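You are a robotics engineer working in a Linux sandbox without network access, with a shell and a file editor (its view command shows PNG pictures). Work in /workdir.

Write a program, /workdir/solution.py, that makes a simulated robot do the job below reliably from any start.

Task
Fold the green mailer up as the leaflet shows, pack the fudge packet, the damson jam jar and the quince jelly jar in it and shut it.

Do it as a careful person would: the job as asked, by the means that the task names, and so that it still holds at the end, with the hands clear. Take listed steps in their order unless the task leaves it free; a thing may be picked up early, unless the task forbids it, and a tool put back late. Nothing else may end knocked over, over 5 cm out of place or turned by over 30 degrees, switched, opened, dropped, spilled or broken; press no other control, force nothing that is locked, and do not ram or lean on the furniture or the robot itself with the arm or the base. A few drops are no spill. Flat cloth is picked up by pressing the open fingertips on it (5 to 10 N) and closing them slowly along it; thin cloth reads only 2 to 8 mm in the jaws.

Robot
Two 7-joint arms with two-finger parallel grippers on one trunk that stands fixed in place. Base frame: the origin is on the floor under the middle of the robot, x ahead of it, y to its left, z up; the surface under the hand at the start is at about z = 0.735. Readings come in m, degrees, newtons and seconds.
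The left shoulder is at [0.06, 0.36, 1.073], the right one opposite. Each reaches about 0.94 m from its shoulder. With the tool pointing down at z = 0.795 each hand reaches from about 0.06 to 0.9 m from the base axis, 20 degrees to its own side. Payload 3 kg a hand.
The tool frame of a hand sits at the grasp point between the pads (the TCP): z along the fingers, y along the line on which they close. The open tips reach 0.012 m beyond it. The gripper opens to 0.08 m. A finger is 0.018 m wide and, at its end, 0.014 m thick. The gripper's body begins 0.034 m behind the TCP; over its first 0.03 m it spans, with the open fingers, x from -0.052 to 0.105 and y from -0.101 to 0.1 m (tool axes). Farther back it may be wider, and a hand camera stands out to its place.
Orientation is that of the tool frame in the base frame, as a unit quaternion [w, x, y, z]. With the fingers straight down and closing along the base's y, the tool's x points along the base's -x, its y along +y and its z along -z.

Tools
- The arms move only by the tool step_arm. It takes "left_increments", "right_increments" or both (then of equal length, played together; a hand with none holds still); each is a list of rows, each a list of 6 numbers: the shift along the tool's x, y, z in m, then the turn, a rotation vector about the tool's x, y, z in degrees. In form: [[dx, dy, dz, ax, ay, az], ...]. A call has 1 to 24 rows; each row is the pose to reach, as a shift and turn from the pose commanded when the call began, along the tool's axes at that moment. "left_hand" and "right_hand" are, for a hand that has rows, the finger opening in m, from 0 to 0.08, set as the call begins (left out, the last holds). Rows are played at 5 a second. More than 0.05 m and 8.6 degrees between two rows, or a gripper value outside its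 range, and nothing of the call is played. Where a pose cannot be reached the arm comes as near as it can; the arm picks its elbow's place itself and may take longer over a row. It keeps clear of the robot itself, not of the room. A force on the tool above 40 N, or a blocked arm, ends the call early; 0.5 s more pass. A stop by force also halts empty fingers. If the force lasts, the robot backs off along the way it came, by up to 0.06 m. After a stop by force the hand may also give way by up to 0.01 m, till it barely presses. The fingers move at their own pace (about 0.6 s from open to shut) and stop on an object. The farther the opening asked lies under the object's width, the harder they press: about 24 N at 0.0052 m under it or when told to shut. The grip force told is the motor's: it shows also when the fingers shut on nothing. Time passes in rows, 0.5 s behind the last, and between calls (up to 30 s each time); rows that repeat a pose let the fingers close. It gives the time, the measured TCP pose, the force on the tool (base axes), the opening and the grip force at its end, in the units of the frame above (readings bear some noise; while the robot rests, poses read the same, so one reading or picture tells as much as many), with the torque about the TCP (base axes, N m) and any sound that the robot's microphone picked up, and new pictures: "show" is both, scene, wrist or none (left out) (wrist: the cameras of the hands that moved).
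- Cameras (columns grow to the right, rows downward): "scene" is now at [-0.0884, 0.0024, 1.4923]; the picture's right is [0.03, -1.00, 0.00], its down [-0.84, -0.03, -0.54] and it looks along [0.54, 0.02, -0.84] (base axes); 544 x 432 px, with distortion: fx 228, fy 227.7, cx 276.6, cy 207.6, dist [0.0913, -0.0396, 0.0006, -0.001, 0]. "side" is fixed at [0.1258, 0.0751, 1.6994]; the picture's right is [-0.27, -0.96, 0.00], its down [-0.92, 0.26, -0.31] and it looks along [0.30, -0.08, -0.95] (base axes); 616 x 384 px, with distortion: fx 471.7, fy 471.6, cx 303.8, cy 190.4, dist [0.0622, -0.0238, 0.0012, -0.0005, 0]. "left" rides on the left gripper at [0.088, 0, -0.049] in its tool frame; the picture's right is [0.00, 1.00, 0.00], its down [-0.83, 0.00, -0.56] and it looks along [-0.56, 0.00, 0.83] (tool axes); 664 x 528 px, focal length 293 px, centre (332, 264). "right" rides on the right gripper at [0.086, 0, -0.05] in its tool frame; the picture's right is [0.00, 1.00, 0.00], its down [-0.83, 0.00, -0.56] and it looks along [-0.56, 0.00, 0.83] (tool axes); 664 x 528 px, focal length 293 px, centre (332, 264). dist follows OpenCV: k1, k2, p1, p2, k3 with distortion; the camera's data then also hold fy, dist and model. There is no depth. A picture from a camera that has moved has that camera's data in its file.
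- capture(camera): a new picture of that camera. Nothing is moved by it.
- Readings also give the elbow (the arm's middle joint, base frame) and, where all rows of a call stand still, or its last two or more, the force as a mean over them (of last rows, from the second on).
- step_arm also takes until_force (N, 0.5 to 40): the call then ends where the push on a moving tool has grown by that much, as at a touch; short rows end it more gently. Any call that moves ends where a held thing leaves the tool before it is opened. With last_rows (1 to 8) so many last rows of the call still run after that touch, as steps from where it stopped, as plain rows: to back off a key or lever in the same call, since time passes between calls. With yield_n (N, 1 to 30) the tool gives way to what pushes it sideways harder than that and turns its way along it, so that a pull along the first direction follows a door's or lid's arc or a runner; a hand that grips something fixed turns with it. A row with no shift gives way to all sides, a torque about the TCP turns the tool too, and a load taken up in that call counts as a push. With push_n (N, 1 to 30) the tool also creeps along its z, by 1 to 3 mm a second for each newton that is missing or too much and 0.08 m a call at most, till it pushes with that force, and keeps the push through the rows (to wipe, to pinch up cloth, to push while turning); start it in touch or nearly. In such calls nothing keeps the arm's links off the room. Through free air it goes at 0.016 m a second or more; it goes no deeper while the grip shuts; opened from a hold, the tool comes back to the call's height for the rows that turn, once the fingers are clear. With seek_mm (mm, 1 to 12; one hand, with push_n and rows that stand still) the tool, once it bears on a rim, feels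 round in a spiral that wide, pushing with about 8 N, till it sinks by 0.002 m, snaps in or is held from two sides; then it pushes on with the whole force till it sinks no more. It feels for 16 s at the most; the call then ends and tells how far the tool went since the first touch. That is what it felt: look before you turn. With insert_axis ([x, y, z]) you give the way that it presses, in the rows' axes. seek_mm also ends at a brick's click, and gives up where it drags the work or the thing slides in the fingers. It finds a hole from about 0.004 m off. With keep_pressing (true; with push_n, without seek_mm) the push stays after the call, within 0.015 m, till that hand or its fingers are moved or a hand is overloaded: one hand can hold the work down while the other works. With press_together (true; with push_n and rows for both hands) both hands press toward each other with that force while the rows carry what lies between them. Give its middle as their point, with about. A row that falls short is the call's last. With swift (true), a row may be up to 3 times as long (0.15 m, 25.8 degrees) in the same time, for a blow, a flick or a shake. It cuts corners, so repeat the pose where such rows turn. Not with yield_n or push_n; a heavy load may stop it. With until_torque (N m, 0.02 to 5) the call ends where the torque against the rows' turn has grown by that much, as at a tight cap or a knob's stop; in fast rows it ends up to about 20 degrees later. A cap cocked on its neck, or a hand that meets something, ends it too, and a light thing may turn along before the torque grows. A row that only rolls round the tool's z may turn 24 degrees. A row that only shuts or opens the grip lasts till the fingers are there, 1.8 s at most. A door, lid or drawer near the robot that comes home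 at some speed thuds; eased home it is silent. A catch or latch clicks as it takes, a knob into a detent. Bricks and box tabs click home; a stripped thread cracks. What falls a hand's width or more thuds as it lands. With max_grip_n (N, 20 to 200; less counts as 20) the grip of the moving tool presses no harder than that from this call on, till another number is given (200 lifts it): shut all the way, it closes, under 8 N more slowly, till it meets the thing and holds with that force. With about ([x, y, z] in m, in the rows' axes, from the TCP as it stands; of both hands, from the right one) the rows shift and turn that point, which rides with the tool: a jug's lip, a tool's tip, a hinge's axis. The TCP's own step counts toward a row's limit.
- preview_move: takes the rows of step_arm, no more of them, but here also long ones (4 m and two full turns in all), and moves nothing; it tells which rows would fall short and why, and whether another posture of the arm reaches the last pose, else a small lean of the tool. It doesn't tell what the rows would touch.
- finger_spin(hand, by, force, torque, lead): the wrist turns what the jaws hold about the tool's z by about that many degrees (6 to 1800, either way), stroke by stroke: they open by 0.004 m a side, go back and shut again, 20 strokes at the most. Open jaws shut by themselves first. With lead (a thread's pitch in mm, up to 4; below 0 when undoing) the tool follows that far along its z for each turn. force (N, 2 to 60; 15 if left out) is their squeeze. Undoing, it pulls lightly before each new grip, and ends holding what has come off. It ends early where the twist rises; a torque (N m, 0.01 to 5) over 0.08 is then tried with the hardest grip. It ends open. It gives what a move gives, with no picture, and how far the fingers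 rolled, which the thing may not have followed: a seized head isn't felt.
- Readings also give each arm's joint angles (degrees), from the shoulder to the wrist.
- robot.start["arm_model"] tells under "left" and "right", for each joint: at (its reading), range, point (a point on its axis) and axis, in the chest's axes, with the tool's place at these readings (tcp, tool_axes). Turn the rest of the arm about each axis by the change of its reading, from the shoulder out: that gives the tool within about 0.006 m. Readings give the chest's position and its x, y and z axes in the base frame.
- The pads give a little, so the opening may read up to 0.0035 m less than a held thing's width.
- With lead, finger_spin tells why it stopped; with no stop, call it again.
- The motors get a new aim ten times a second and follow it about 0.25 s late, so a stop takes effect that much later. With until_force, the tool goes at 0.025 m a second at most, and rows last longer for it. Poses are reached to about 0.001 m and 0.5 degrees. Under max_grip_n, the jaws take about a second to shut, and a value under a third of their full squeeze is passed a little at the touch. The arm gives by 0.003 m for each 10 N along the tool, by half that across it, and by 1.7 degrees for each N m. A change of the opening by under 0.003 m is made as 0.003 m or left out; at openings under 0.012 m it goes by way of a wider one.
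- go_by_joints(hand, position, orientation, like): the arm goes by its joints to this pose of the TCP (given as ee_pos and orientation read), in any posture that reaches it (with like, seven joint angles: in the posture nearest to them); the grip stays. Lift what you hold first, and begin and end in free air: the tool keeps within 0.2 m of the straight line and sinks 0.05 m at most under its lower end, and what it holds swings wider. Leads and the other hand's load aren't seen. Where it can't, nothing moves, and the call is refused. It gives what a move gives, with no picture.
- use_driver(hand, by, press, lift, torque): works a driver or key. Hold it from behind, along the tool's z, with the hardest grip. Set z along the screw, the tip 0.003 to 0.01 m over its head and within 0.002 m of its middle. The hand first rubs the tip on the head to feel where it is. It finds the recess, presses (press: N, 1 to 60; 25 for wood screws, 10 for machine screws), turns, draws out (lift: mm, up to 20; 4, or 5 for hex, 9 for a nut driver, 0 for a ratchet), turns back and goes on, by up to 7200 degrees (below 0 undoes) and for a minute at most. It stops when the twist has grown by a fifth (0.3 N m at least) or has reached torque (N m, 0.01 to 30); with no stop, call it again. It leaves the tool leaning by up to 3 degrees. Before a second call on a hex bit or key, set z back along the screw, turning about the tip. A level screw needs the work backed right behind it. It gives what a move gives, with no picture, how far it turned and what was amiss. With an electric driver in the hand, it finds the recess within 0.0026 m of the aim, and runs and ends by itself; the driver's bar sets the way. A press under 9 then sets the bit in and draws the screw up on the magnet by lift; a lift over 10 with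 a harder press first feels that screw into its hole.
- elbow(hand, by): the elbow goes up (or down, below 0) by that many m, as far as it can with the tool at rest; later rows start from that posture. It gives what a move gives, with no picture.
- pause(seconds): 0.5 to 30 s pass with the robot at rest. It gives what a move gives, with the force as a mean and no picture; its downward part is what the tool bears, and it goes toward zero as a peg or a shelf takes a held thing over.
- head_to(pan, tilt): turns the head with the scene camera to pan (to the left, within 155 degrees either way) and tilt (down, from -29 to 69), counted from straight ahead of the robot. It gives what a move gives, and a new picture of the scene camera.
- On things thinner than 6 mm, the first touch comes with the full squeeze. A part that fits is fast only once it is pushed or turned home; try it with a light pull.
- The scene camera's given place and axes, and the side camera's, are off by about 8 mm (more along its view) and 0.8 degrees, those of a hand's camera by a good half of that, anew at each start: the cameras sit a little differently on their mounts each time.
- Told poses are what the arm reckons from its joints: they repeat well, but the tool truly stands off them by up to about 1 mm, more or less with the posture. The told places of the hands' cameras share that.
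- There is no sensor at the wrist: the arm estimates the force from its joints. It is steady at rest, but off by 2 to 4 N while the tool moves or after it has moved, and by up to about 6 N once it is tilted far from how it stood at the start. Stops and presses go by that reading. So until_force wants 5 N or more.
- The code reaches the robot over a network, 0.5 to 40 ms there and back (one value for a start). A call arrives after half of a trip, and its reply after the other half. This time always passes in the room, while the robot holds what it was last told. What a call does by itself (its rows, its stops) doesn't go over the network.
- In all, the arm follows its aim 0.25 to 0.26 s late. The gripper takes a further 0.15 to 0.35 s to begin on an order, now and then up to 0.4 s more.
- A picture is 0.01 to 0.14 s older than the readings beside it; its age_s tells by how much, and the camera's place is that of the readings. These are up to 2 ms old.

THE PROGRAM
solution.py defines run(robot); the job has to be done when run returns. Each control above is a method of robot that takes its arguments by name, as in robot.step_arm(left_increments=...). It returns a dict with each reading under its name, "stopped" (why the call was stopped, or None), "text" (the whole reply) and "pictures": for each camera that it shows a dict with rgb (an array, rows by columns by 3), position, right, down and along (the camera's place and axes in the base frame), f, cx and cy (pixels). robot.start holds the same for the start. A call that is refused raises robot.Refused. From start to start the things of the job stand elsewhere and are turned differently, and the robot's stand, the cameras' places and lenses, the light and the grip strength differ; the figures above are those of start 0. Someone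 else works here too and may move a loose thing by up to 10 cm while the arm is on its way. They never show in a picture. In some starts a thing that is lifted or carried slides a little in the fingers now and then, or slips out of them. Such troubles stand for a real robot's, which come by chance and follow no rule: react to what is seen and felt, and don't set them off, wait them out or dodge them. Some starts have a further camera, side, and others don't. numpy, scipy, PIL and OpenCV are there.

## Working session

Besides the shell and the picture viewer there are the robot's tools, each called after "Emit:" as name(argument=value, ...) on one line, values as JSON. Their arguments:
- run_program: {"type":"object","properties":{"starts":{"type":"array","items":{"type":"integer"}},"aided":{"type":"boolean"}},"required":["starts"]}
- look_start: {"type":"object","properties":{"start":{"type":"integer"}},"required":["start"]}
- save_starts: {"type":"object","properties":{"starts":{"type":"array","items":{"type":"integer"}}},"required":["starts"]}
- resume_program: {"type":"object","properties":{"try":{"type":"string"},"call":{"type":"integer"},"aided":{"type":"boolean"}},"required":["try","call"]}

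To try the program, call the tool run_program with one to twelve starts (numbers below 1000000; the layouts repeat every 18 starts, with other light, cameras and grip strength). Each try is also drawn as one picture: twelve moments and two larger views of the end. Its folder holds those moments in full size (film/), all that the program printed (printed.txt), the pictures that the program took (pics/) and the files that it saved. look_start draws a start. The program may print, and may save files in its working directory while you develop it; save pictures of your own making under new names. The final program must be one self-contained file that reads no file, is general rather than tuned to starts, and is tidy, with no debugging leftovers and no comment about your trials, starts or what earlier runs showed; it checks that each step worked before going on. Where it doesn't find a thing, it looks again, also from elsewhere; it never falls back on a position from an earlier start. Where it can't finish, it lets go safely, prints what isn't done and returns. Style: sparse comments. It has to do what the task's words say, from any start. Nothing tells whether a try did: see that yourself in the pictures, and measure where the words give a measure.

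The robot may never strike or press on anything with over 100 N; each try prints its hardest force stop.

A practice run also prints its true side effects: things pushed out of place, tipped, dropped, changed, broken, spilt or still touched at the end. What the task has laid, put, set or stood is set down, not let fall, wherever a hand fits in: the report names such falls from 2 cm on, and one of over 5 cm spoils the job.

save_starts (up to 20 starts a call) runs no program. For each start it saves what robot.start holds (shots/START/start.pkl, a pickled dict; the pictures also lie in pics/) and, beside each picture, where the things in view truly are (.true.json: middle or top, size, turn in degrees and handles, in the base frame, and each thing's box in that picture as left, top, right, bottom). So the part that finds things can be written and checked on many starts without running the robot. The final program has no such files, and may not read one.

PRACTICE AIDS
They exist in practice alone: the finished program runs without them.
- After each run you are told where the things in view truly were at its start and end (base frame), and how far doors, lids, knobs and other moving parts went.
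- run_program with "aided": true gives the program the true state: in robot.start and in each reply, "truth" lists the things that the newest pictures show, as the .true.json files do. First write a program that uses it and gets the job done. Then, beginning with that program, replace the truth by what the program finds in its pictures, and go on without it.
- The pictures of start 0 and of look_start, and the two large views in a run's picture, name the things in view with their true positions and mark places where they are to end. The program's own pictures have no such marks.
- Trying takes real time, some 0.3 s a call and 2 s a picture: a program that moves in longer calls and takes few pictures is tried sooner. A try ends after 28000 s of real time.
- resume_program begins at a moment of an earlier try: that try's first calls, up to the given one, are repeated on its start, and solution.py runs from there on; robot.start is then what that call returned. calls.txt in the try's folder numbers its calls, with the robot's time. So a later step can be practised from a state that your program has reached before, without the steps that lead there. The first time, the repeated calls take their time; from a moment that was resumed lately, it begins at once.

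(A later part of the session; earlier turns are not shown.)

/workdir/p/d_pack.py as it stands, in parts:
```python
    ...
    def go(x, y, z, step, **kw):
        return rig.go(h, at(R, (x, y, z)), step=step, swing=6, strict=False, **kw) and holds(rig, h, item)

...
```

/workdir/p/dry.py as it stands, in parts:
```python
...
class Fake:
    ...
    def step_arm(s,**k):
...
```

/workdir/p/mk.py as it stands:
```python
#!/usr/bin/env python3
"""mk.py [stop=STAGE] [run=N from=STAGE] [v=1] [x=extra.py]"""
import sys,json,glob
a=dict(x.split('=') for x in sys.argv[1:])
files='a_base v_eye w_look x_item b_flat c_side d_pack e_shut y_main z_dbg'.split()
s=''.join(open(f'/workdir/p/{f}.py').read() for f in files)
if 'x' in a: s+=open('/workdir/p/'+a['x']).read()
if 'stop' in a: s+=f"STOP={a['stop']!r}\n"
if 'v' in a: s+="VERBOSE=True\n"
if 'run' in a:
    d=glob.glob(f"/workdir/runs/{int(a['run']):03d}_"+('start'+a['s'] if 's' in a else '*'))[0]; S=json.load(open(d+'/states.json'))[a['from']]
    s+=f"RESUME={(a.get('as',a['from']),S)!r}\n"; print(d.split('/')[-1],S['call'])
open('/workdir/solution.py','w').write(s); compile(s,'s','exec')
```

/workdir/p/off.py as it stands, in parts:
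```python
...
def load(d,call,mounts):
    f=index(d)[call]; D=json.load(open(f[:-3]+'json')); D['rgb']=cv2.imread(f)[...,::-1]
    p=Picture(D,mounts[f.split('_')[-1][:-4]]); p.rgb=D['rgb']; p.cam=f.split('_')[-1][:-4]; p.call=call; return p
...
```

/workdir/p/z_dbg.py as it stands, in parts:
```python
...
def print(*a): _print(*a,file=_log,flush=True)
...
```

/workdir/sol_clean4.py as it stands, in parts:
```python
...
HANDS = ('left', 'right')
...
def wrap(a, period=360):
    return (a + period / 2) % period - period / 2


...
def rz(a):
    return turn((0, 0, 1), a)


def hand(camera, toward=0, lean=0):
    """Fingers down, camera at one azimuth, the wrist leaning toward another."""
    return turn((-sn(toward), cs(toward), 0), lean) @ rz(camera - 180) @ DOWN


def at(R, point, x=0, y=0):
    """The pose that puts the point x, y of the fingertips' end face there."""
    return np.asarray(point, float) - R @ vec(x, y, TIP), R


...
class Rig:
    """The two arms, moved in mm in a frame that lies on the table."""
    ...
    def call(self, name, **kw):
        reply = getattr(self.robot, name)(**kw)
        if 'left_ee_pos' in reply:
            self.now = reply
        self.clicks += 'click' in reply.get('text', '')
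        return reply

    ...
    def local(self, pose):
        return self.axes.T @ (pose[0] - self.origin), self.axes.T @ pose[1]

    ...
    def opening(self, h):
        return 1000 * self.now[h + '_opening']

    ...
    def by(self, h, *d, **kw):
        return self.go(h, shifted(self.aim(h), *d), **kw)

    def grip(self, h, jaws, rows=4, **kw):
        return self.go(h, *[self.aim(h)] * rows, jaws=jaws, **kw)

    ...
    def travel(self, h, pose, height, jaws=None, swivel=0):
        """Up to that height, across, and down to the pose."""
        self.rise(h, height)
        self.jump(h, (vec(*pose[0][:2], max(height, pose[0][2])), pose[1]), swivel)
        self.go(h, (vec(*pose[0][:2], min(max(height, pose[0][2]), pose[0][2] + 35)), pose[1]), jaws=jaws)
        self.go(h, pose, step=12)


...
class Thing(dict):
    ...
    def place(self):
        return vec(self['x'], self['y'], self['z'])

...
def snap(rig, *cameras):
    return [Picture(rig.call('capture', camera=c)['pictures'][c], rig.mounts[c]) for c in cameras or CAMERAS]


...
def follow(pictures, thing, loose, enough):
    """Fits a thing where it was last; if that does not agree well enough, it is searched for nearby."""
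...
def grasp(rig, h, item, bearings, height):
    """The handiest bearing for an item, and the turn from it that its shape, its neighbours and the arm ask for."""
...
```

```bash
cd /workdir; grep -h "held fud" runs/173_start*/log.txt | grep taken | cut -c1-150 | head -14; grep -n "nip\|crush" -r dev/*.md dev/*.txt p/*.md 2>/dev/null | head; ls p; grep -l -i "crack" runs/*/log.txt | head -20; python3 - <<'E'
import json,glob
for f in sorted(glob.glob('/workdir/shots/*/pics/000_scene.true.json'))[:20]:
    d=json.load(open(f)); d=d if isinstance(d,list) else d.get('things',d)
    print([ (x['size']) for x in d if 'fudge' in x['name']],end=' ')
E
```

```text
357  held fud taken tool [ 1.1 -0.4  7.5] box [-324.7  -97.7   22. ] t 0  tip [-325.3  -95.1   17.8] o40.5 [1. 0. 0.] F
365  held fud taken tool [-0.1 -0.6  7.5] box [-315.8 -111.6   22. ] t 0  tip [-316.5 -110.    17.4] o40.5 [ 0.  1. -1.] F
369  held fud taken tool [-1.1  0.   7.8] box [-322.6  -73.6   22. ] t 0  tip [-322.6  -73.1   17.4] o40.9 [-1.  0.  1.] F
365  held fud taken tool [1.1 0.4 6.4] box [-317.9 -102.4   21. ] t 0  tip [-317.7  -99.4   15.8] o40.3 [-0. -1. -0.] F
360  held fud taken tool [2.1 0.4 6.4] box [-322.2  -92.4   22. ] t 0  tip [-321.9  -88.4   17.1] o41.3 [ 1.  1. -2.] F
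361  held fud taken tool [-0.5 -0.4  7.9] box [-325.9 -101.    21. ] t 0  tip [-326.4 -100.    16.7] o41.2 [-1. -1. -0.] F
352  held fud taken tool [ 0.6 -0.   6.9] box [-305.6 -124.3   22. ] t 0  tip [-305.9 -121.9   17.1] o41.1 [-1.  0.  0.] F
355  held fud taken tool [-2.7  1.2  8.2] box [-321.8 -105.1   22. ] t 0  tip [-320.6 -106.1   17.2] o41.2 [-2.  0. -4.] F
373  held fud taken tool [ 2.3 -1.   7.4] box [-318.7 -105.    21. ] t 0  tip [-319.9 -101.2   17.2] o40.3 [ 0. -1. -1.] F
339  held fud taken tool [-1.  -0.2  7.9] box [-319.  -105.7   21. ] t 0  tip [-319.2 -105.2   16.5] o40.6 [ 1. -2.  1.] F
366  held fud taken tool [-1.4 -0.7  7.4] box [-318.3 -105.1   22. ] t 0  tip [-319.  -104.8   16.9] o40.6 [ 2.  0. -2.] F
377  held fud taken tool [-0.9 -0.1  8.6] box [-323.9  -95.9   21. ] t 0  tip [-324.1  -95.5   17.3] o41.2 [ 1.  1. -3.] F
360  held fud taken tool [ 0.3 -0.6  6.7] box [-321.6  -99.8   22. ] t 0  tip [-322.3  -97.6   16.9] o41.1 [ 1.  0. -4.] F
a_base.py
b_flat.py
c_side.py
d_pack.py
dry.py
e_shut.py
ed.py
ex.sh
fin.py
log.txt
mk.py
off.py
sm.sh
t1.py
t10.py
t2.py
t3.py
t4.py
t5.py
t6.py
t7.py
t8.py
t9.py
v_eye.py
w_look.py
x1.py
x2.py
x3.py
x4.py
x9.py
x_item.py
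xa.py
xb.py
xc.py
xd.py
xe0.py
xf.py
xg.py
xh.py
xi.py
xl.py
xl1.py
xl2.py
xl3.py
xtmp.py
y_main.py
z_dbg.py
[[0.078, 0.042, 0.019]] [[0.078, 0.042, 0.019]] [[0.078, 0.042, 0.019]] [[0.078, 0.042, 0.019]] [[0.078, 0.042, 0.019]] [[0.078, 0.042, 0.019]] [[0.078, 0.042, 0.019]] [[0.078, 0.042, 0.019]] [[0.078, 0.042, 0.019]] [[0.078, 0.042, 0.019]] [[0.078, 0.042, 0.019]] [[0.078, 0.042, 0.019]] [[0.078, 0.042, 0.019]] [[0.078, 0.042, 0.019]] [[0.078, 0.042, 0.019]] [[0.078, 0.042, 0.019]] [[0.078, 0.042, 0.019]] [[0.078, 0.042, 0.019]] 
```

```bash
cd /workdir/p; cat > xl.py <<'E'
def run(robot):
    rig=Rig(robot); rig.call('head_to',pan=0,tilt=55); rig.call('capture',camera='scene'); item=rig.items[0]; x=TH[item.name]
    item.update(x=1000*x['centre'][0],y=1000*x['centre'][1],yaw=x['yaw']); h=HANDS[int(item['y'] < 0)]
    for o in rig.items[1:]: o.update(x=0,y=0)
    R,a=grasp(rig,h,item,(hand(180, 0, 18), hand(180, 0, 33)),5)
    def pose(z): return rig.local(at(rz(a + wrap(item['yaw'] - a, 180)) @ R, item.place() + (0, 0, z)))
    rig.travel(h,pose(105),105,80,25)
    for z in 60,60:
        follow(snap(rig,h),item,item.loose,.55); rig.go(h,pose(z),step=25)
    rig.go(h,pose(5),step=8)
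    out=[]
    def g(j,n=6,cap=20,show=True):
        rig.grip(h,j,n,max_grip_n=cap,strict=False)
        if show: out.append(f"{j:.1f}:{rig.opening(h):.1f}/{rig.now[h+'_grip_force']:.1f}"+'CRACK'*('crack' in rig.heard))
        return 'crack' in rig.heard
    for j in np.arange(43,38.9,-.5):
        g(j+4.5,4,show=j>42.7)
        if g(j): break
    else:
        for cap in 20,22,24,26,28,31,35,200:
            g(46,4,show=False); out.append(f'cap{cap}')
            if g(0,8,cap): break
    _print(' '.join(out)); rig.grip(h,70); rig.by(h,0,0,60)
E
./mk.py x=xl.py
```

```text
(no output)
```

Emit:
run_program(starts=[112,113,115,116,117], aided=true)

```text
start 112: the program ran to its end; ended at 33 s after 24 calls; force stops 0; side effects: treat fudge broken; picture: runs/186_start112/film.png
truly, at the start (base frame, m): green mailer middle [0.458, 0.042, 0.736], turned 40.0 degrees; fudge packet middle [0.344, -0.242, 0.744], turned 117.0 degrees; green mailer inside top [0.455, 0.046, 0.738], turned 40.0 degrees; damson jam jar middle [0.414, 0.286, 0.755], turned -87.0 degrees; quince jelly jar middle [0.563, 0.285, 0.755], turned -8.0 degrees; green mailer right lid wing middle [0.435, 0.23, 0.736], turned to 0.0 degrees (shut 90.0, open 0.0); green mailer right back ear middle [0.491, 0.173, 0.736], turned to 0.0 degrees (shut 90.0, open 0.0); green mailer front wall middle [0.509, -0.019, 0.736], turned to 0.0 degrees (shut 90.0, open 0.0); green mailer right front ear middle [0.592, 0.051, 0.736], turned to -0.0 degrees (shut 90.0, open 0.0); green mailer right inner wall middle [0.605, 0.164, 0.736], turned to -0.0 degrees (shut 90.0, open 0.0); green mailer right wall top middle [0.579, 0.143, 0.736], turned to -0.0 degrees (shut 90.0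, open 0.0); green mailer right outer wall middle [0.552, 0.121, 0.736], turned to -0.0 degrees (shut 90.0, open 0.0); leaflet middle [0.863, 0.07, 0.868], turned -96.0 degrees; green mailer lid middle [0.356, 0.165, 0.736], turned to -0.0 degrees (shut 90.0, open 0.0); green mailer left front ear middle [0.424, -0.088, 0.736], turned to -0.0 degrees (shut 90.0, open 0.0); green mailer back wall middle [0.406, 0.105, 0.736], turned to -0.0 degrees (shut 90.0, open 0.0)
truly, at the end (base frame, m): green mailer middle [0.458, 0.042, 0.736], turned 40.0 degrees; fudge packet middle [0.348, -0.24, 0.744], turned 117.0 degrees; green mailer inside top [0.455, 0.046, 0.738], turned 40.0 degrees; damson jam jar middle [0.414, 0.286, 0.755], turned -87.0 degrees; quince jelly jar middle [0.563, 0.285, 0.755], turned -8.0 degrees; green mailer left inner wall middle [0.31, -0.079, 0.736], turned to -0.0 degrees (shut 90.0, open 0.0); green mailer left front ear middle [0.424, -0.088, 0.736], turned to -0.0 degrees (shut 90.0, open 0.0); green mailer left wall top middle [0.336, -0.058, 0.736], turned to -0.0 degrees (shut 90.0, open 0.0); green mailer left outer wall middle [0.363, -0.036, 0.736], turned to -0.0 degrees (shut 90.0, open 0.0); green mailer front wall middle [0.509, -0.019, 0.736], turned to 0.0 degrees (shut 90.0, open 0.0); green mailer left back ear middle [0.324, 0.034, 0.736], turned to 0.0 degrees (shut 90.0, open 0.0); green mailer right lid wing middle [0.435, 0.23, 0.736], turned to 0.0 degrees (shut 90.0, open 0.0); green mailer right back ear middle [0.491, 0.173, 0.736], turned to 0.0 degrees (shut 90.0, open 0.0); green mailer right inner wall middle [0.605, 0.164, 0.736], turned to -0.0 degrees (shut 90.0, open 0.0); green mailer right wall top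 middle [0.579, 0.143, 0.736], turned to -0.0 degrees (shut 90.0, open 0.0); green mailer right outer wall middle [0.552, 0.121, 0.736], turned to -0.0 degrees (shut 90.0, open 0.0)
truly, parts that move: green mailer right lid wing turns from 90 (shut) to 0 (open) degrees: 0 at the start, 0 to 0 on the way, 0 at the end; green mailer right back ear turns from 90 (shut) to 0 (open) degrees: 0 at the start, 0 to 0 on the way, 0 at the end; green mailer front wall turns from 90 (shut) to 0 (open) degrees: 0 at the start, 0 to 0 on the way, 0 at the end; green mailer right front ear turns from 90 (shut) to 0 (open) degrees: -0 at the start, -0 to -0 on the way, -0 at the end; green mailer right inner wall turns from 90 (shut) to 0 (open) degrees: -0 at the start, -0 to -0 on the way, -0 at the end; green mailer right wall top turns from 90 (shut) to 0 (open) degrees: -0 at the start, -0 to -0 on the way, -0 at the end; green mailer right outer wall turns from 90 (shut) to 0 (open) degrees: -0 at the start, -0 to -0 on the way, -0 at the end; green mailer lid turns from 90 (shut) to 0 (open) degrees: -0 at the start, -0 to -0 on the way, -0 at the end
47.5:47.4/0.0 43.0:43.3/0.1 42.5:42.2/0.4 42.0:42.2/0.1 41.5:41.8/1.7 41.0:41.4/3.4 40.5:41.1/0.2CRACK

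start 113: the program ran to its end; ended at 76 s after 44 calls; force stops 0; side effects: treat fudge broken; picture: runs/186_start113/film.png
truly, at the start (base frame, m): green mailer middle [0.445, 0.077, 0.736], turned 137.0 degrees; fudge packet middle [0.32, -0.264, 0.744], turned 107.0 degrees; green mailer inside top [0.443, 0.074, 0.738], turned 137.0 degrees; damson jam jar middle [0.309, 0.464, 0.755], turned 128.0 degrees; quince jelly jar middle [0.446, 0.378, 0.755], turned -121.0 degrees; leaflet middle [0.779, 0.13, 0.868], turned -84.0 degrees; green mailer left inner wall middle [0.585, -0.054, 0.736], turned to -0.0 degrees (shut 90.0, open 0.0); green mailer left wall top middle [0.56, -0.031, 0.736], turned to -0.0 degrees (shut 90.0, open 0.0); green mailer right front ear middle [0.42, 0.209, 0.736], turned to -0.0 degrees (shut 90.0, open 0.0); green mailer left front ear middle [0.579, 0.06, 0.736], turned to -0.0 degrees (shut 90.0, open 0.0); green mailer left outer wall middle [0.535, -0.007, 0.736], turned to -0.0 degrees (shut 90.0, open 0.0); green mailer front wall middle [0.5, 0.136, 0.736], turned to 0.0 degrees (shut 90.0, open 0.0); green mailer left back ear middle [0.471, -0.055, 0.736], turned to 0.0 degrees (shut 90.0, open 0.0); green mailer right wall top middle [0.331, 0.185, 0.736], turned to -0.0 degrees (shut 90.0, open 0.0); green mailer right outer wall middle [0.356, 0.161, 0.736], turned to -0.0 degrees (shut 90.0, open 0.0); green mailer right inner wall middle [0.306, 0.208, 0.736], turned to -0.0 degrees (shut 90.0, open 0.0)
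truly, at the end (base frame, m): green mailer middle [0.445, 0.077, 0.736], turned 137.0 degrees; fudge packet middle [0.316, -0.265, 0.744], turned 107.0 degrees; green mailer inside top [0.443, 0.074, 0.738], turned 137.0 degrees; damson jam jar middle [0.309, 0.464, 0.755], turned 128.0 degrees; quince jelly jar middle [0.446, 0.378, 0.755], turned -121.0 degrees; green mailer tuck flap middle [0.285, -0.094, 0.736], turned to -0.0 degrees (shut 90.0, open 0.0); green mailer left lid wing middle [0.411, -0.109, 0.736], turned to 0.0 degrees (shut 90.0, open 0.0); green mailer lid middle [0.336, -0.039, 0.736], turned to -0.0 degrees (shut 90.0, open 0.0); green mailer left back ear middle [0.471, -0.055, 0.736], turned to 0.0 degrees (shut 90.0, open 0.0); green mailer right front ear middle [0.42, 0.209, 0.736], turned to -0.0 degrees (shut 90.0, open 0.0); green mailer back wall middle [0.39, 0.018, 0.736], turned to -0.0 degrees (shut 90.0, open 0.0); green mailer right lid wing middle [0.262, 0.032, 0.736], turned to 0.0 degrees (shut 90.0, open 0.0); green mailer front wall middle [0.5, 0.136, 0.736], turned to 0.0 degrees (shut 90.0, open 0.0); green mailer left wall top middle [0.56, -0.031, 0.736], turned to -0.0 degrees (shut 90.0, open 0.0); green mailer left outer wall middle [0.535, -0.007, 0.736], turned to -0.0 degrees (shut 90.0, open 0.0); green mailer left inner wall middle [0.585, -0.054, 0.736], turned to -0.0 degrees (shut 90.0, open 0.0)
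truly, parts that move: green mailer left inner wall turns from 90 (shut) to 0 (open) degrees: -0 at the start, -0 to -0 on the way, -0 at the end; green mailer left wall top turns from 90 (shut) to 0 (open) degrees: -0 at the start, -0 to -0 on the way, -0 at the end; green mailer right front ear turns from 90 (shut) to 0 (open) degrees: -0 at the start, -0 to -0 on the way, -0 at the end; green mailer left front ear turns from 90 (shut) to 0 (open) degrees: -0 at the start, -0 to -0 on the way, -0 at the end; green mailer left outer wall turns from 90 (shut) to 0 (open) degrees: -0 at the start, -0 to -0 on the way, -0 at the end; green mailer front wall turns from 90 (shut) to 0 (open) degrees: 0 at the start, 0 to 0 on the way, 0 at the end; green mailer left back ear turns from 90 (shut) to 0 (open) degrees: 0 at the start, 0 to 0 on the way, 0 at the end; green mailer right wall top turns from 90 (shut) to 0 (open) degrees: -0 at the start, -0 to -0 on the way, -0 at the end
47.5:47.0/0.0 43.0:42.9/0.1 42.5:42.3/1.0 42.0:42.3/0.2 41.5:41.8/2.7 41.0:41.8/3.7 40.5:41.5/6.8 40.0:41.2/9.2 39.5:41.2/7.7 39.0:41.2/9.8 cap20 0.0:40.6/18.0 cap22 0.0:40.6/21.4 cap24 0.0:40.6/21.7 cap26 0.0:40.6/21.9 cap28 0.0:40.3/24.9 cap31 0.0:39.4/27.1 cap35 0.0:36.2/34.8CRACK

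start 115: the program ran to its end; ended at 77 s after 46 calls; force stops 0; side effects: none; picture: runs/186_start115/film.png
truly, at the start (base frame, m): green mailer middle [0.478, 0.078, 0.736], turned -85.0 degrees; fudge packet middle [0.514, -0.33, 0.744], turned -1.0 degrees; green mailer inside top [0.482, 0.078, 0.738], turned -85.0 degrees; damson jam jar middle [0.39, 0.253, 0.755], turned -52.0 degrees; quince jelly jar middle [0.541, 0.462, 0.755], turned -59.0 degrees; green mailer right inner wall middle [0.494, -0.113, 0.736], turned to -0.0 degrees (shut 90.0, open 0.0); green mailer right wall top middle [0.491, -0.079, 0.736], turned to -0.0 degrees (shut 90.0, open 0.0); green mailer right outer wall middle [0.488, -0.044, 0.736], turned to -0.0 degrees (shut 90.0, open 0.0); green mailer right back ear middle [0.566, -0.024, 0.736], turned to 0.0 degrees (shut 90.0, open 0.0); green mailer left inner wall middle [0.463, 0.268, 0.736], turned to -0.0 degrees (shut 90.0, open 0.0); green mailer left wall top middle [0.466, 0.234, 0.736], turned to -0.0 degrees (shut 90.0, open 0.0); green mailer left outer wall middle [0.468, 0.2, 0.736], turned to -0.0 degrees (shut 90.0, open 0.0); green mailer right lid wing middle [0.645, -0.012, 0.736], turned to 0.0 degrees (shut 90.0, open 0.0); green mailer right front ear middle [0.408, -0.037, 0.736], turned to -0.0 degrees (shut 90.0, open 0.0); green mailer left back ear middle [0.548, 0.192, 0.736], turned to 0.0 degrees (shut 90.0, open 0.0); green mailer left front ear middle [0.391, 0.18, 0.736], turned to -0.0 degrees (shut 90.0, open 0.0)
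truly, at the end (base frame, m): green mailer middle [0.478, 0.078, 0.736], turned -85.0 degrees; fudge packet middle [0.514, -0.326, 0.744], turned -1.0 degrees; green mailer inside top [0.482, 0.078, 0.738], turned -85.0 degrees; damson jam jar middle [0.39, 0.253, 0.755], turned -52.0 degrees; quince jelly jar middle [0.541, 0.462, 0.755], turned -59.0 degrees; green mailer right inner wall middle [0.494, -0.113, 0.736], turned to -0.0 degrees (shut 90.0, open 0.0); green mailer right wall top middle [0.491, -0.079, 0.736], turned to -0.0 degrees (shut 90.0, open 0.0); green mailer right outer wall middle [0.488, -0.044, 0.736], turned to -0.0 degrees (shut 90.0, open 0.0); green mailer left inner wall middle [0.463, 0.268, 0.736], turned to -0.0 degrees (shut 90.0, open 0.0); green mailer left wall top middle [0.466, 0.234, 0.736], turned to -0.0 degrees (shut 90.0, open 0.0); green mailer left outer wall middle [0.468, 0.2, 0.736], turned to -0.0 degrees (shut 90.0, open 0.0); green mailer right back ear middle [0.566, -0.024, 0.736], turned to 0.0 degrees (shut 90.0, open 0.0); green mailer right front ear middle [0.408, -0.037, 0.736], turned to -0.0 degrees (shut 90.0, open 0.0); green mailer left back ear middle [0.548, 0.192, 0.736], turned to 0.0 degrees (shut 90.0, open 0.0); green mailer left front ear middle [0.391, 0.18, 0.736], turned to -0.0 degrees (shut 90.0, open 0.0); green mailer right lid wing middle [0.645, -0.012, 0.736], turned to 0.0 degrees (shut 90.0, open 0.0)
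truly, parts that move: green mailer right inner wall turns from 90 (shut) to 0 (open) degrees: -0 at the start, -0 to -0 on the way, -0 at the end; green mailer right wall top turns from 90 (shut) to 0 (open) degrees: -0 at the start, -0 to -0 on the way, -0 at the end; green mailer right outer wall turns from 90 (shut) to 0 (open) degrees: -0 at the start, -0 to -0 on the way, -0 at the end; green mailer right back ear turns from 90 (shut) to 0 (open) degrees: 0 at the start, 0 to 0 on the way, 0 at the end; green mailer left inner wall turns from 90 (shut) to 0 (open) degrees: -0 at the start, -0 to -0 on the way, -0 at the end; green mailer left wall top turns from 90 (shut) to 0 (open) degrees: -0 at the start, -0 to -0 on the way, -0 at the end; green mailer left outer wall turns from 90 (shut) to 0 (open) degrees: -0 at the start, -0 to -0 on the way, -0 at the end; green mailer right lid wing turns from 90 (shut) to 0 (open) degrees: 0 at the start, 0 to 0 on the way, 0 at the end
47.5:48.1/0.1 43.0:42.9/0.1 42.5:42.2/0.0 42.0:42.2/0.0 41.5:41.8/1.7 41.0:41.8/1.7 40.5:41.8/2.0 40.0:41.4/4.1 39.5:41.4/4.4 39.0:41.4/5.9 cap20 0.0:40.3/20.9 cap22 0.0:40.3/20.5 cap24 0.0:40.3/21.2 cap26 0.0:40.3/20.9 cap28 0.0:40.3/20.9 cap31 0.0:40.3/20.6 cap35 0.0:40.3/21.1 cap200 0.0:40.3/20.8

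start 116: the program ran to its end; ended at 78 s after 46 calls; force stops 0; side effects: none; picture: runs/186_start116/film.png
truly, at the start (base frame, m): green mailer middle [0.502, 0.127, 0.736], turned 132.0 degrees; fudge packet middle [0.625, -0.184, 0.744], turned -25.0 degrees; green mailer inside top [0.499, 0.125, 0.738], turned 132.0 degrees; damson jam jar middle [0.442, 0.38, 0.755], turned 124.0 degrees; quince jelly jar middle [0.629, 0.329, 0.755], turned 92.0 degrees; green mailer right front ear middle [0.489, 0.261, 0.736], turned to -0.0 degrees (shut 90.0, open 0.0); green mailer left lid wing middle [0.451, -0.055, 0.736], turned to 0.0 degrees (shut 90.0, open 0.0); green mailer left back ear middle [0.515, -0.006, 0.736], turned to 0.0 degrees (shut 90.0, open 0.0); green mailer right inner wall middle [0.375, 0.27, 0.736], turned to -0.0 degrees (shut 90.0, open 0.0); green mailer lid middle [0.383, 0.021, 0.736], turned to -0.0 degrees (shut 90.0, open 0.0); green mailer right wall top middle [0.397, 0.245, 0.736], turned to -0.0 degrees (shut 90.0, open 0.0); green mailer left outer wall middle [0.583, 0.036, 0.736], turned to -0.0 degrees (shut 90.0, open 0.0); green mailer right outer wall middle [0.42, 0.219, 0.736], turned to -0.0 degrees (shut 90.0, open 0.0); green mailer back wall middle [0.441, 0.074, 0.736], turned to -0.0 degrees (shut 90.0, open 0.0); green mailer left wall top middle [0.606, 0.01, 0.736], turned to -0.0 degrees (shut 90.0, open 0.0); green mailer left inner wall middle [0.629, -0.016, 0.736], turned to -0.0 degrees (shut 90.0, open 0.0)
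truly, at the end (base frame, m): green mailer middle [0.502, 0.127, 0.736], turned 132.0 degrees; fudge packet middle [0.624, -0.184, 0.744], turned -25.0 degrees; green mailer inside top [0.499, 0.125, 0.738], turned 132.0 degrees; damson jam jar middle [0.442, 0.38, 0.755], turned 124.0 degrees; quince jelly jar middle [0.629, 0.329, 0.755], turned 92.0 degrees; green mailer left inner wall middle [0.629, -0.016, 0.736], turned to -0.0 degrees (shut 90.0, open 0.0); green mailer left wall top middle [0.606, 0.01, 0.736], turned to -0.0 degrees (shut 90.0, open 0.0); green mailer left back ear middle [0.515, -0.006, 0.736], turned to 0.0 degrees (shut 90.0, open 0.0); green mailer left lid wing middle [0.451, -0.055, 0.736], turned to 0.0 degrees (shut 90.0, open 0.0); green mailer left outer wall middle [0.583, 0.036, 0.736], turned to -0.0 degrees (shut 90.0, open 0.0); green mailer right front ear middle [0.489, 0.261, 0.736], turned to -0.0 degrees (shut 90.0, open 0.0); green mailer left front ear middle [0.633, 0.098, 0.736], turned to -0.0 degrees (shut 90.0, open 0.0); green mailer right inner wall middle [0.375, 0.27, 0.736], turned to -0.0 degrees (shut 90.0, open 0.0); green mailer right wall top middle [0.397, 0.245, 0.736], turned to -0.0 degrees (shut 90.0, open 0.0); leaflet middle [0.908, -0.037, 0.868], turned -88.0 degrees; green mailer right outer wall middle [0.42, 0.219, 0.736], turned to -0.0 degrees (shut 90.0, open 0.0)
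truly, parts that move: green mailer right front ear turns from 90 (shut) to 0 (open) degrees: -0 at the start, -0 to -0 on the way, -0 at the end; green mailer left lid wing turns from 90 (shut) to 0 (open) degrees: 0 at the start, 0 to 0 on the way, 0 at the end; green mailer left back ear turns from 90 (shut) to 0 (open) degrees: 0 at the start, 0 to 0 on the way, 0 at the end; green mailer right inner wall turns from 90 (shut) to 0 (open) degrees: -0 at the start, -0 to -0 on the way, -0 at the end; green mailer lid turns from 90 (shut) to 0 (open) degrees: -0 at the start, -0 to -0 on the way, -0 at the end; green mailer right wall top turns from 90 (shut) to 0 (open) degrees: -0 at the start, -0 to -0 on the way, -0 at the end; green mailer left outer wall turns from 90 (shut) to 0 (open) degrees: -0 at the start, -0 to -0 on the way, -0 at the end; green mailer right outer wall turns from 90 (shut) to 0 (open) degrees: -0 at the start, -0 to -0 on the way, -0 at the end
47.5:47.2/0.1 43.0:43.3/0.0 42.5:42.1/0.2 42.0:42.1/0.0 41.5:41.7/1.1 41.0:41.7/2.4 40.5:41.3/3.7 40.0:41.3/5.5 39.5:41.0/7.6 39.0:41.0/8.9 cap20 0.0:40.6/15.6 cap22 0.0:40.2/20.3 cap24 0.0:40.2/23.6 cap26 0.0:39.4/25.7 cap28 0.0:39.0/26.0 cap31 0.0:39.0/26.7 cap35 0.0:39.0/26.5 cap200 0.0:38.6/26.4

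start 117: the program ran to its end; ended at 76 s after 46 calls; force stops 0; side effects: none; picture: runs/186_start117/film.png
truly, at the start (base frame, m): green mailer middle [0.445, 0.136, 0.736], turned 106.0 degrees; fudge packet middle [0.4, -0.346, 0.744], turned -40.0 degrees; green mailer inside top [0.442, 0.135, 0.738], turned 106.0 degrees; damson jam jar middle [0.469, 0.361, 0.755], turned -94.0 degrees; quince jelly jar middle [0.351, 0.422, 0.755], turned -51.0 degrees; green mailer right inner wall middle [0.392, 0.319, 0.736], turned to -0.0 degrees (shut 90.0, open 0.0); green mailer left back ear middle [0.4, 0.009, 0.736], turned to 0.0 degrees (shut 90.0, open 0.0); green mailer left wall top middle [0.489, -0.015, 0.736], turned to -0.0 degrees (shut 90.0, open 0.0); green mailer left inner wall middle [0.499, -0.048, 0.736], turned to -0.0 degrees (shut 90.0, open 0.0); green mailer left outer wall middle [0.48, 0.018, 0.736], turned to -0.0 degrees (shut 90.0, open 0.0); green mailer left lid wing middle [0.321, -0.007, 0.736], turned to 0.0 degrees (shut 90.0, open 0.0); green mailer right wall top middle [0.401, 0.287, 0.736], turned to -0.0 degrees (shut 90.0, open 0.0); green mailer right front ear middle [0.491, 0.262, 0.736], turned to -0.0 degrees (shut 90.0, open 0.0); green mailer right outer wall middle [0.411, 0.253, 0.736], turned to -0.0 degrees (shut 90.0, open 0.0); green mailer back wall middle [0.368, 0.113, 0.736], turned to -0.0 degrees (shut 90.0, open 0.0); green mailer left front ear middle [0.552, 0.053, 0.736], turned to -0.0 degrees (shut 90.0, open 0.0)
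truly, at the end (base frame, m): green mailer middle [0.445, 0.136, 0.736], turned 106.0 degrees; fudge packet middle [0.4, -0.346, 0.744], turned -41.0 degrees; green mailer inside top [0.442, 0.135, 0.738], turned 106.0 degrees; damson jam jar middle [0.469, 0.361, 0.755], turned -94.0 degrees; quince jelly jar middle [0.351, 0.422, 0.755], turned -51.0 degrees; green mailer left inner wall middle [0.499, -0.048, 0.736], turned to -0.0 degrees (shut 90.0, open 0.0); green mailer right inner wall middle [0.392, 0.319, 0.736], turned to -0.0 degrees (shut 90.0, open 0.0); green mailer left wall top middle [0.489, -0.015, 0.736], turned to -0.0 degrees (shut 90.0, open 0.0); green mailer right wall top middle [0.401, 0.287, 0.736], turned to -0.0 degrees (shut 90.0, open 0.0); green mailer right front ear middle [0.491, 0.262, 0.736], turned to -0.0 degrees (shut 90.0, open 0.0); green mailer left lid wing middle [0.321, -0.007, 0.736], turned to 0.0 degrees (shut 90.0, open 0.0); green mailer left back ear middle [0.4, 0.009, 0.736], turned to 0.0 degrees (shut 90.0, open 0.0); green mailer right outer wall middle [0.411, 0.253, 0.736], turned to -0.0 degrees (shut 90.0, open 0.0); green mailer left outer wall middle [0.48, 0.018, 0.736], turned to -0.0 degrees (shut 90.0, open 0.0); green mailer right back ear middle [0.339, 0.218, 0.736], turned to 0.0 degrees (shut 90.0, open 0.0); jute twine ball middle [0.825, 0.46, 0.765], turned -90.0 degrees
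truly, parts that move: green mailer right inner wall turns from 90 (shut) to 0 (open) degrees: -0 at the start, -0 to -0 on the way, -0 at the end; green mailer left back ear turns from 90 (shut) to 0 (open) degrees: 0 at the start, 0 to 0 on the way, 0 at the end; green mailer left wall top turns from 90 (shut) to 0 (open) degrees: -0 at the start, -0 to -0 on the way, -0 at the end; green mailer left inner wall turns from 90 (shut) to 0 (open) degrees: -0 at the start, -0 to -0 on the way, -0 at the end; green mailer left outer wall turns from 90 (shut) to 0 (open) degrees: -0 at the start, -0 to -0 on the way, -0 at the end; green mailer left lid wing turns from 90 (shut) to 0 (open) degrees: 0 at the start, 0 to 0 on the way, 0 at the end; green mailer right wall top turns from 90 (shut) to 0 (open) degrees: -0 at the start, -0 to -0 on the way, -0 at the end; green mailer right front ear turns from 90 (shut) to 0 (open) degrees: -0 at the start, -0 to -0 on the way, -0 at the end
47.5:48.1/0.0 43.0:43.2/0.1 42.5:42.1/0.4 42.0:42.1/0.0 41.5:41.9/2.1 41.0:41.9/2.0 40.5:41.6/3.7 40.0:41.6/4.4 39.5:41.3/6.9 39.0:41.1/8.9 cap20 0.0:40.3/19.3 cap22 0.0:40.3/21.8 cap24 0.0:40.0/25.2 cap26 0.0:40.0/24.6 cap28 0.0:40.0/24.7 cap31 0.0:40.0/24.8 cap35 0.0:40.0/24.8 cap200 0.0:40.0/24.8
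```

```bash
cd /workdir; cp sol_clean4.py solution.py
```

```text
(no output)
```

```bash
cd /workdir; cat > dev/g0.py <<'E'
def run(robot):
    out=[]
    for j,n in SEQ:
        r=robot.step_arm(right_increments=[[0]*6]*n,right_hand=j/1000,max_grip_n=20)
        out.append(f"{j}:{1000*r['right_opening']:.1f}/{r['right_grip_force']:.1f}"+'CRACK'*('crack' in r['text']))
    print(' '.join(out))
E
(cat dev/g0.py; echo "SEQ=[(47,4),(0,8),(0,4)]") > solution.py
```

```text
(no output)
```

Emit:
resume_program(try="175_start112", call=60)

```text
start 112: the program ran to its end; ended at 116 s after 3 calls; force stops 0; side effects: treat fudge is still touched; picture: runs/187_start112/film.png
truly, at the start (base frame, m): green mailer middle [0.458, 0.042, 0.736], turned 40.0 degrees; fudge packet middle [0.344, -0.242, 0.744], turned 117.0 degrees; green mailer inside top [0.455, 0.046, 0.738], turned 40.0 degrees; damson jam jar middle [0.414, 0.286, 0.755], turned -87.0 degrees; quince jelly jar middle [0.563, 0.285, 0.755], turned -8.0 degrees; green mailer right lid wing middle [0.435, 0.23, 0.736], turned to 0.0 degrees (shut 90.0, open 0.0); green mailer right back ear middle [0.491, 0.173, 0.736], turned to 0.0 degrees (shut 90.0, open 0.0); green mailer front wall middle [0.509, -0.019, 0.736], turned to 0.0 degrees (shut 90.0, open 0.0); green mailer right front ear middle [0.592, 0.051, 0.736], turned to -0.0 degrees (shut 90.0, open 0.0); green mailer right inner wall middle [0.605, 0.164, 0.736], turned to -0.0 degrees (shut 90.0, open 0.0); green mailer right wall top middle [0.579, 0.143, 0.736], turned to -0.0 degrees (shut 90.0, open 0.0); green mailer right outer wall middle [0.552, 0.121, 0.736], turned to -0.0 degrees (shut 90.0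, open 0.0); leaflet middle [0.863, 0.07, 0.868], turned -96.0 degrees; green mailer lid middle [0.356, 0.165, 0.736], turned to -0.0 degrees (shut 90.0, open 0.0); green mailer left front ear middle [0.424, -0.088, 0.736], turned to -0.0 degrees (shut 90.0, open 0.0); green mailer back wall middle [0.406, 0.105, 0.736], turned to -0.0 degrees (shut 90.0, open 0.0)
truly, at the end (base frame, m): green mailer middle [0.458, 0.042, 0.736], turned 40.0 degrees; fudge packet middle [0.343, -0.242, 0.745], turned 117.0 degrees; green mailer inside top [0.455, 0.046, 0.738], turned 40.0 degrees; damson jam jar middle [0.459, 0.48, 0.755], turned -87.0 degrees; green mailer left inner wall middle [0.31, -0.079, 0.736], turned to -0.0 degrees (shut 90.0, open 0.0); green mailer left front ear middle [0.424, -0.088, 0.736], turned to -0.0 degrees (shut 90.0, open 0.0); green mailer left wall top middle [0.336, -0.058, 0.736], turned to -0.0 degrees (shut 90.0, open 0.0); green mailer right lid wing middle [0.435, 0.23, 0.736], turned to 0.0 degrees (shut 90.0, open 0.0); green mailer left outer wall middle [0.363, -0.036, 0.736], turned to -0.0 degrees (shut 90.0, open 0.0); green mailer right back ear middle [0.491, 0.173, 0.736], turned to 0.0 degrees (shut 90.0, open 0.0); green mailer lid middle [0.356, 0.165, 0.736], turned to -0.0 degrees (shut 90.0, open 0.0); green mailer right wall top middle [0.579, 0.143, 0.736], turned to -0.0 degrees (shut 90.0, open 0.0); green mailer right outer wall middle [0.552, 0.121, 0.736], turned to -0.0 degrees (shut 90.0, open 0.0); green mailer tuck flap middle [0.308, 0.223, 0.736], turned to -0.0 degrees (shut 90.0, open 0.0); green mailer right inner wall middle [0.605, 0.164, 0.736], turned to -0.0 degrees (shut 90.0, open 0.0); green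 mailer back wall middle [0.406, 0.105, 0.736], turned to -0.0 degrees (shut 90.0, open 0.0)
truly, parts that move: green mailer right lid wing turns from 90 (shut) to 0 (open) degrees: 0 at the start, 0 to 0 on the way, 0 at the end; green mailer right back ear turns from 90 (shut) to 0 (open) degrees: 0 at the start, 0 to 0 on the way, 0 at the end; green mailer front wall turns from 90 (shut) to 0 (open) degrees: 0 at the start, 0 to 0 on the way, 0 at the end; green mailer right front ear turns from 90 (shut) to 0 (open) degrees: -0 at the start, -0 to -0 on the way, -0 at the end; green mailer right inner wall turns from 90 (shut) to 0 (open) degrees: -0 at the start, -0 to -0 on the way, -0 at the end; green mailer right wall top turns from 90 (shut) to 0 (open) degrees: -0 at the start, -0 to -0 on the way, -0 at the end; green mailer right outer wall turns from 90 (shut) to 0 (open) degrees: -0 at the start, -0 to -0 on the way, -0 at the end; green mailer lid turns from 90 (shut) to 0 (open) degrees: -0 at the start, -0 to -0 on the way, -0 at the end
47:47.4/0.0 0:40.3/16.6 0:40.3/16.5
```

```bash
cd /workdir; (cat dev/g0.py; echo "SEQ=[(46,4),(41.6,6),(38.5,6),(35.4,6),(0,6)]") > solution.py
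```

```text
(no output)
```

Emit:
resume_program(try="175_start112", call=60)

```text
start 112: the program ran to its end; ended at 119 s after 5 calls; force stops 0; side effects: treat fudge is still touched; picture: runs/188_start112/film.png
truly, at the start (base frame, m): green mailer middle [0.458, 0.042, 0.736], turned 40.0 degrees; fudge packet middle [0.344, -0.242, 0.744], turned 117.0 degrees; green mailer inside top [0.455, 0.046, 0.738], turned 40.0 degrees; damson jam jar middle [0.414, 0.286, 0.755], turned -87.0 degrees; quince jelly jar middle [0.563, 0.285, 0.755], turned -8.0 degrees; green mailer right lid wing middle [0.435, 0.23, 0.736], turned to 0.0 degrees (shut 90.0, open 0.0); green mailer right back ear middle [0.491, 0.173, 0.736], turned to 0.0 degrees (shut 90.0, open 0.0); green mailer front wall middle [0.509, -0.019, 0.736], turned to 0.0 degrees (shut 90.0, open 0.0); green mailer right front ear middle [0.592, 0.051, 0.736], turned to -0.0 degrees (shut 90.0, open 0.0); green mailer right inner wall middle [0.605, 0.164, 0.736], turned to -0.0 degrees (shut 90.0, open 0.0); green mailer right wall top middle [0.579, 0.143, 0.736], turned to -0.0 degrees (shut 90.0, open 0.0); green mailer right outer wall middle [0.552, 0.121, 0.736], turned to -0.0 degrees (shut 90.0, open 0.0); leaflet middle [0.863, 0.07, 0.868], turned -96.0 degrees; green mailer lid middle [0.356, 0.165, 0.736], turned to -0.0 degrees (shut 90.0, open 0.0); green mailer left front ear middle [0.424, -0.088, 0.736], turned to -0.0 degrees (shut 90.0, open 0.0); green mailer back wall middle [0.406, 0.105, 0.736], turned to -0.0 degrees (shut 90.0, open 0.0)
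truly, at the end (base frame, m): green mailer middle [0.458, 0.042, 0.736], turned 40.0 degrees; fudge packet middle [0.343, -0.242, 0.745], turned 117.0 degrees; green mailer inside top [0.455, 0.046, 0.738], turned 40.0 degrees; damson jam jar middle [0.459, 0.48, 0.755], turned -87.0 degrees; green mailer left inner wall middle [0.31, -0.079, 0.736], turned to -0.0 degrees (shut 90.0, open 0.0); green mailer left front ear middle [0.424, -0.088, 0.736], turned to -0.0 degrees (shut 90.0, open 0.0); green mailer left wall top middle [0.336, -0.058, 0.736], turned to -0.0 degrees (shut 90.0, open 0.0); green mailer right lid wing middle [0.435, 0.23, 0.736], turned to 0.0 degrees (shut 90.0, open 0.0); green mailer left outer wall middle [0.363, -0.036, 0.736], turned to -0.0 degrees (shut 90.0, open 0.0); green mailer right back ear middle [0.491, 0.173, 0.736], turned to 0.0 degrees (shut 90.0, open 0.0); green mailer lid middle [0.356, 0.165, 0.736], turned to -0.0 degrees (shut 90.0, open 0.0); green mailer right wall top middle [0.579, 0.143, 0.736], turned to -0.0 degrees (shut 90.0, open 0.0); green mailer right outer wall middle [0.552, 0.121, 0.736], turned to -0.0 degrees (shut 90.0, open 0.0); green mailer tuck flap middle [0.308, 0.223, 0.736], turned to -0.0 degrees (shut 90.0, open 0.0); green mailer right inner wall middle [0.605, 0.164, 0.736], turned to -0.0 degrees (shut 90.0, open 0.0); green mailer back wall middle [0.406, 0.105, 0.736], turned to -0.0 degrees (shut 90.0, open 0.0)
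truly, parts that move: green mailer right lid wing turns from 90 (shut) to 0 (open) degrees: 0 at the start, 0 to 0 on the way, 0 at the end; green mailer right back ear turns from 90 (shut) to 0 (open) degrees: 0 at the start, 0 to 0 on the way, 0 at the end; green mailer front wall turns from 90 (shut) to 0 (open) degrees: 0 at the start, 0 to 0 on the way, 0 at the end; green mailer right front ear turns from 90 (shut) to 0 (open) degrees: -0 at the start, -0 to -0 on the way, -0 at the end; green mailer right inner wall turns from 90 (shut) to 0 (open) degrees: -0 at the start, -0 to -0 on the way, -0 at the end; green mailer right wall top turns from 90 (shut) to 0 (open) degrees: -0 at the start, -0 to -0 on the way, -0 at the end; green mailer right outer wall turns from 90 (shut) to 0 (open) degrees: -0 at the start, -0 to -0 on the way, -0 at the end; green mailer lid turns from 90 (shut) to 0 (open) degrees: -0 at the start, -0 to -0 on the way, -0 at the end
46:44.4/0.0 41.6:41.8/1.9 38.5:40.3/15.1 35.4:40.3/17.4 0:40.3/17.5
```

```bash
cd /workdir; cp sol_clean4.py solution.py
```

```text
(no output)
```

```bash
cd /workdir/runs; f=$(grep -l "def nip" */solution.py | sort | head -1); echo $f; n=${f%%_*}; for k in $(ls -d */ | cut -d_ -f1 | sort -u | awk -v n=$n '$1<n' | tail -4); do d=$(ls -d ${k}_* | head -1); echo "== $d ($(ls -d ${k}_* | wc -l))"; grep -n "max_grip_n" $d/solution.py | cut -c1-170; done; grep -h -i "crack" */log.txt */printed.txt | head; grep -l -i "crack" */log.txt */printed.txt | head
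```

```text
114_start4/solution.py
== 110_start4 (1)
== 111_start4 (1)
== 112_start4 (1)
== 113_start4 (2)
630:        rig.grip(h,j,6,max_grip_n=20); print(j,f"op{rig.opening(h):.1f}",gf(rig,h))
  MSG 22 heard: crack | stopped in row 3 (right hand): the held thing left the tool; the commanded pose is now the measured one
['time: 113.2', 'right_ee_pos: [0.3443, -0.246, 0.7521]', 'right_orientation: [-0.132, 0.515, 0.843, 0.08]', 'right_wrist_force: [-1.7, -0.3, -0.7]', 'right_mean force: [-0.94, -1.1, -0.39]', 'right_moment: [0.11, -0.19, 0.03]', 'right_opening: 0.0403', 'right_grip_force: 0.0', 'heard: crack', 'stopped in row 5 (right hand): the held thing left the tool; the commanded pose is now the measured one']
47.5:47.4/0.0 43.0:43.3/0.1 42.5:42.2/0.4 42.0:42.2/0.1 41.5:41.8/1.7 41.0:41.4/3.4 40.5:41.1/0.2CRACK
47.5:47.0/0.0 43.0:42.9/0.1 42.5:42.3/1.0 42.0:42.3/0.2 41.5:41.8/2.7 41.0:41.8/3.7 40.5:41.5/6.8 40.0:41.2/9.2 39.5:41.2/7.7 39.0:41.2/9.8 cap20 0.0:40.6/18.0 cap22 0.0:40.6/21.4 cap24 0.0:40.6/21.7 cap26 0.0:40.6/21.9 cap28 0.0:40.3/24.9 cap31 0.0:39.4/27.1 cap35 0.0:36.2/34.8CRACK
186_start112/log.txt
184_start112/printed.txt
186_start112/printed.txt
186_start113/printed.txt
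```

```bash
cd /workdir/p; cat > xl.py <<'E'
def run(robot):
    rig=Rig(robot); rig.call('head_to',pan=0,tilt=55); rig.call('capture',camera='scene'); item=rig.items[0]; x=TH[item.name]
    item.update(x=1000*x['centre'][0],y=1000*x['centre'][1],yaw=x['yaw']); h=HANDS[int(item['y'] < 0)]
    for o in rig.items[1:]: o.update(x=0,y=0)
    R,a=grasp(rig,h,item,(hand(180, 0, 18), hand(180, 0, 33)),5)
    def pose(z,dy=0,da=0):
        Q=rz(da+a + wrap(item['yaw'] - a, 180)) @ R
        return rig.local(at(Q, item.place() + (0, 0, z)+dy*Q[:,1]))
    rig.travel(h,pose(105),105,80,25)
    for z in 60,60:
        follow(snap(rig,h),item,item.loose,.55); rig.go(h,pose(z),step=25)
    rig.go(h,pose(5),step=8)
    rng=np.random.default_rng(1)
    for name,seq in ('shut',(0,)),('near',(47,0)),('two',(47,41.6,38.5)),('nip',(43,40,37)):
        out=[]
        for i in range(8):
            rig.grip(h,80,3,strict=False); rig.go(h,pose(5,rng.uniform(-2,2),rng.uniform(-1.5,1.5)))
            for j in seq:
                rig.grip(h,j,6,max_grip_n=20,strict=False)
                if 'crack' in rig.heard: return _print(name,' '.join(out),'CRACK at',j,rig.opening(h),rig.now[h+'_grip_force'])
                if name=='nip' and rig.now[h+'_grip_force']>6: break
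            out.append(f"{rig.now[h+'_grip_force']:.0f}")
        _print(name,' '.join(out))
E
./mk.py x=xl.py
```

```text
(no output)
```

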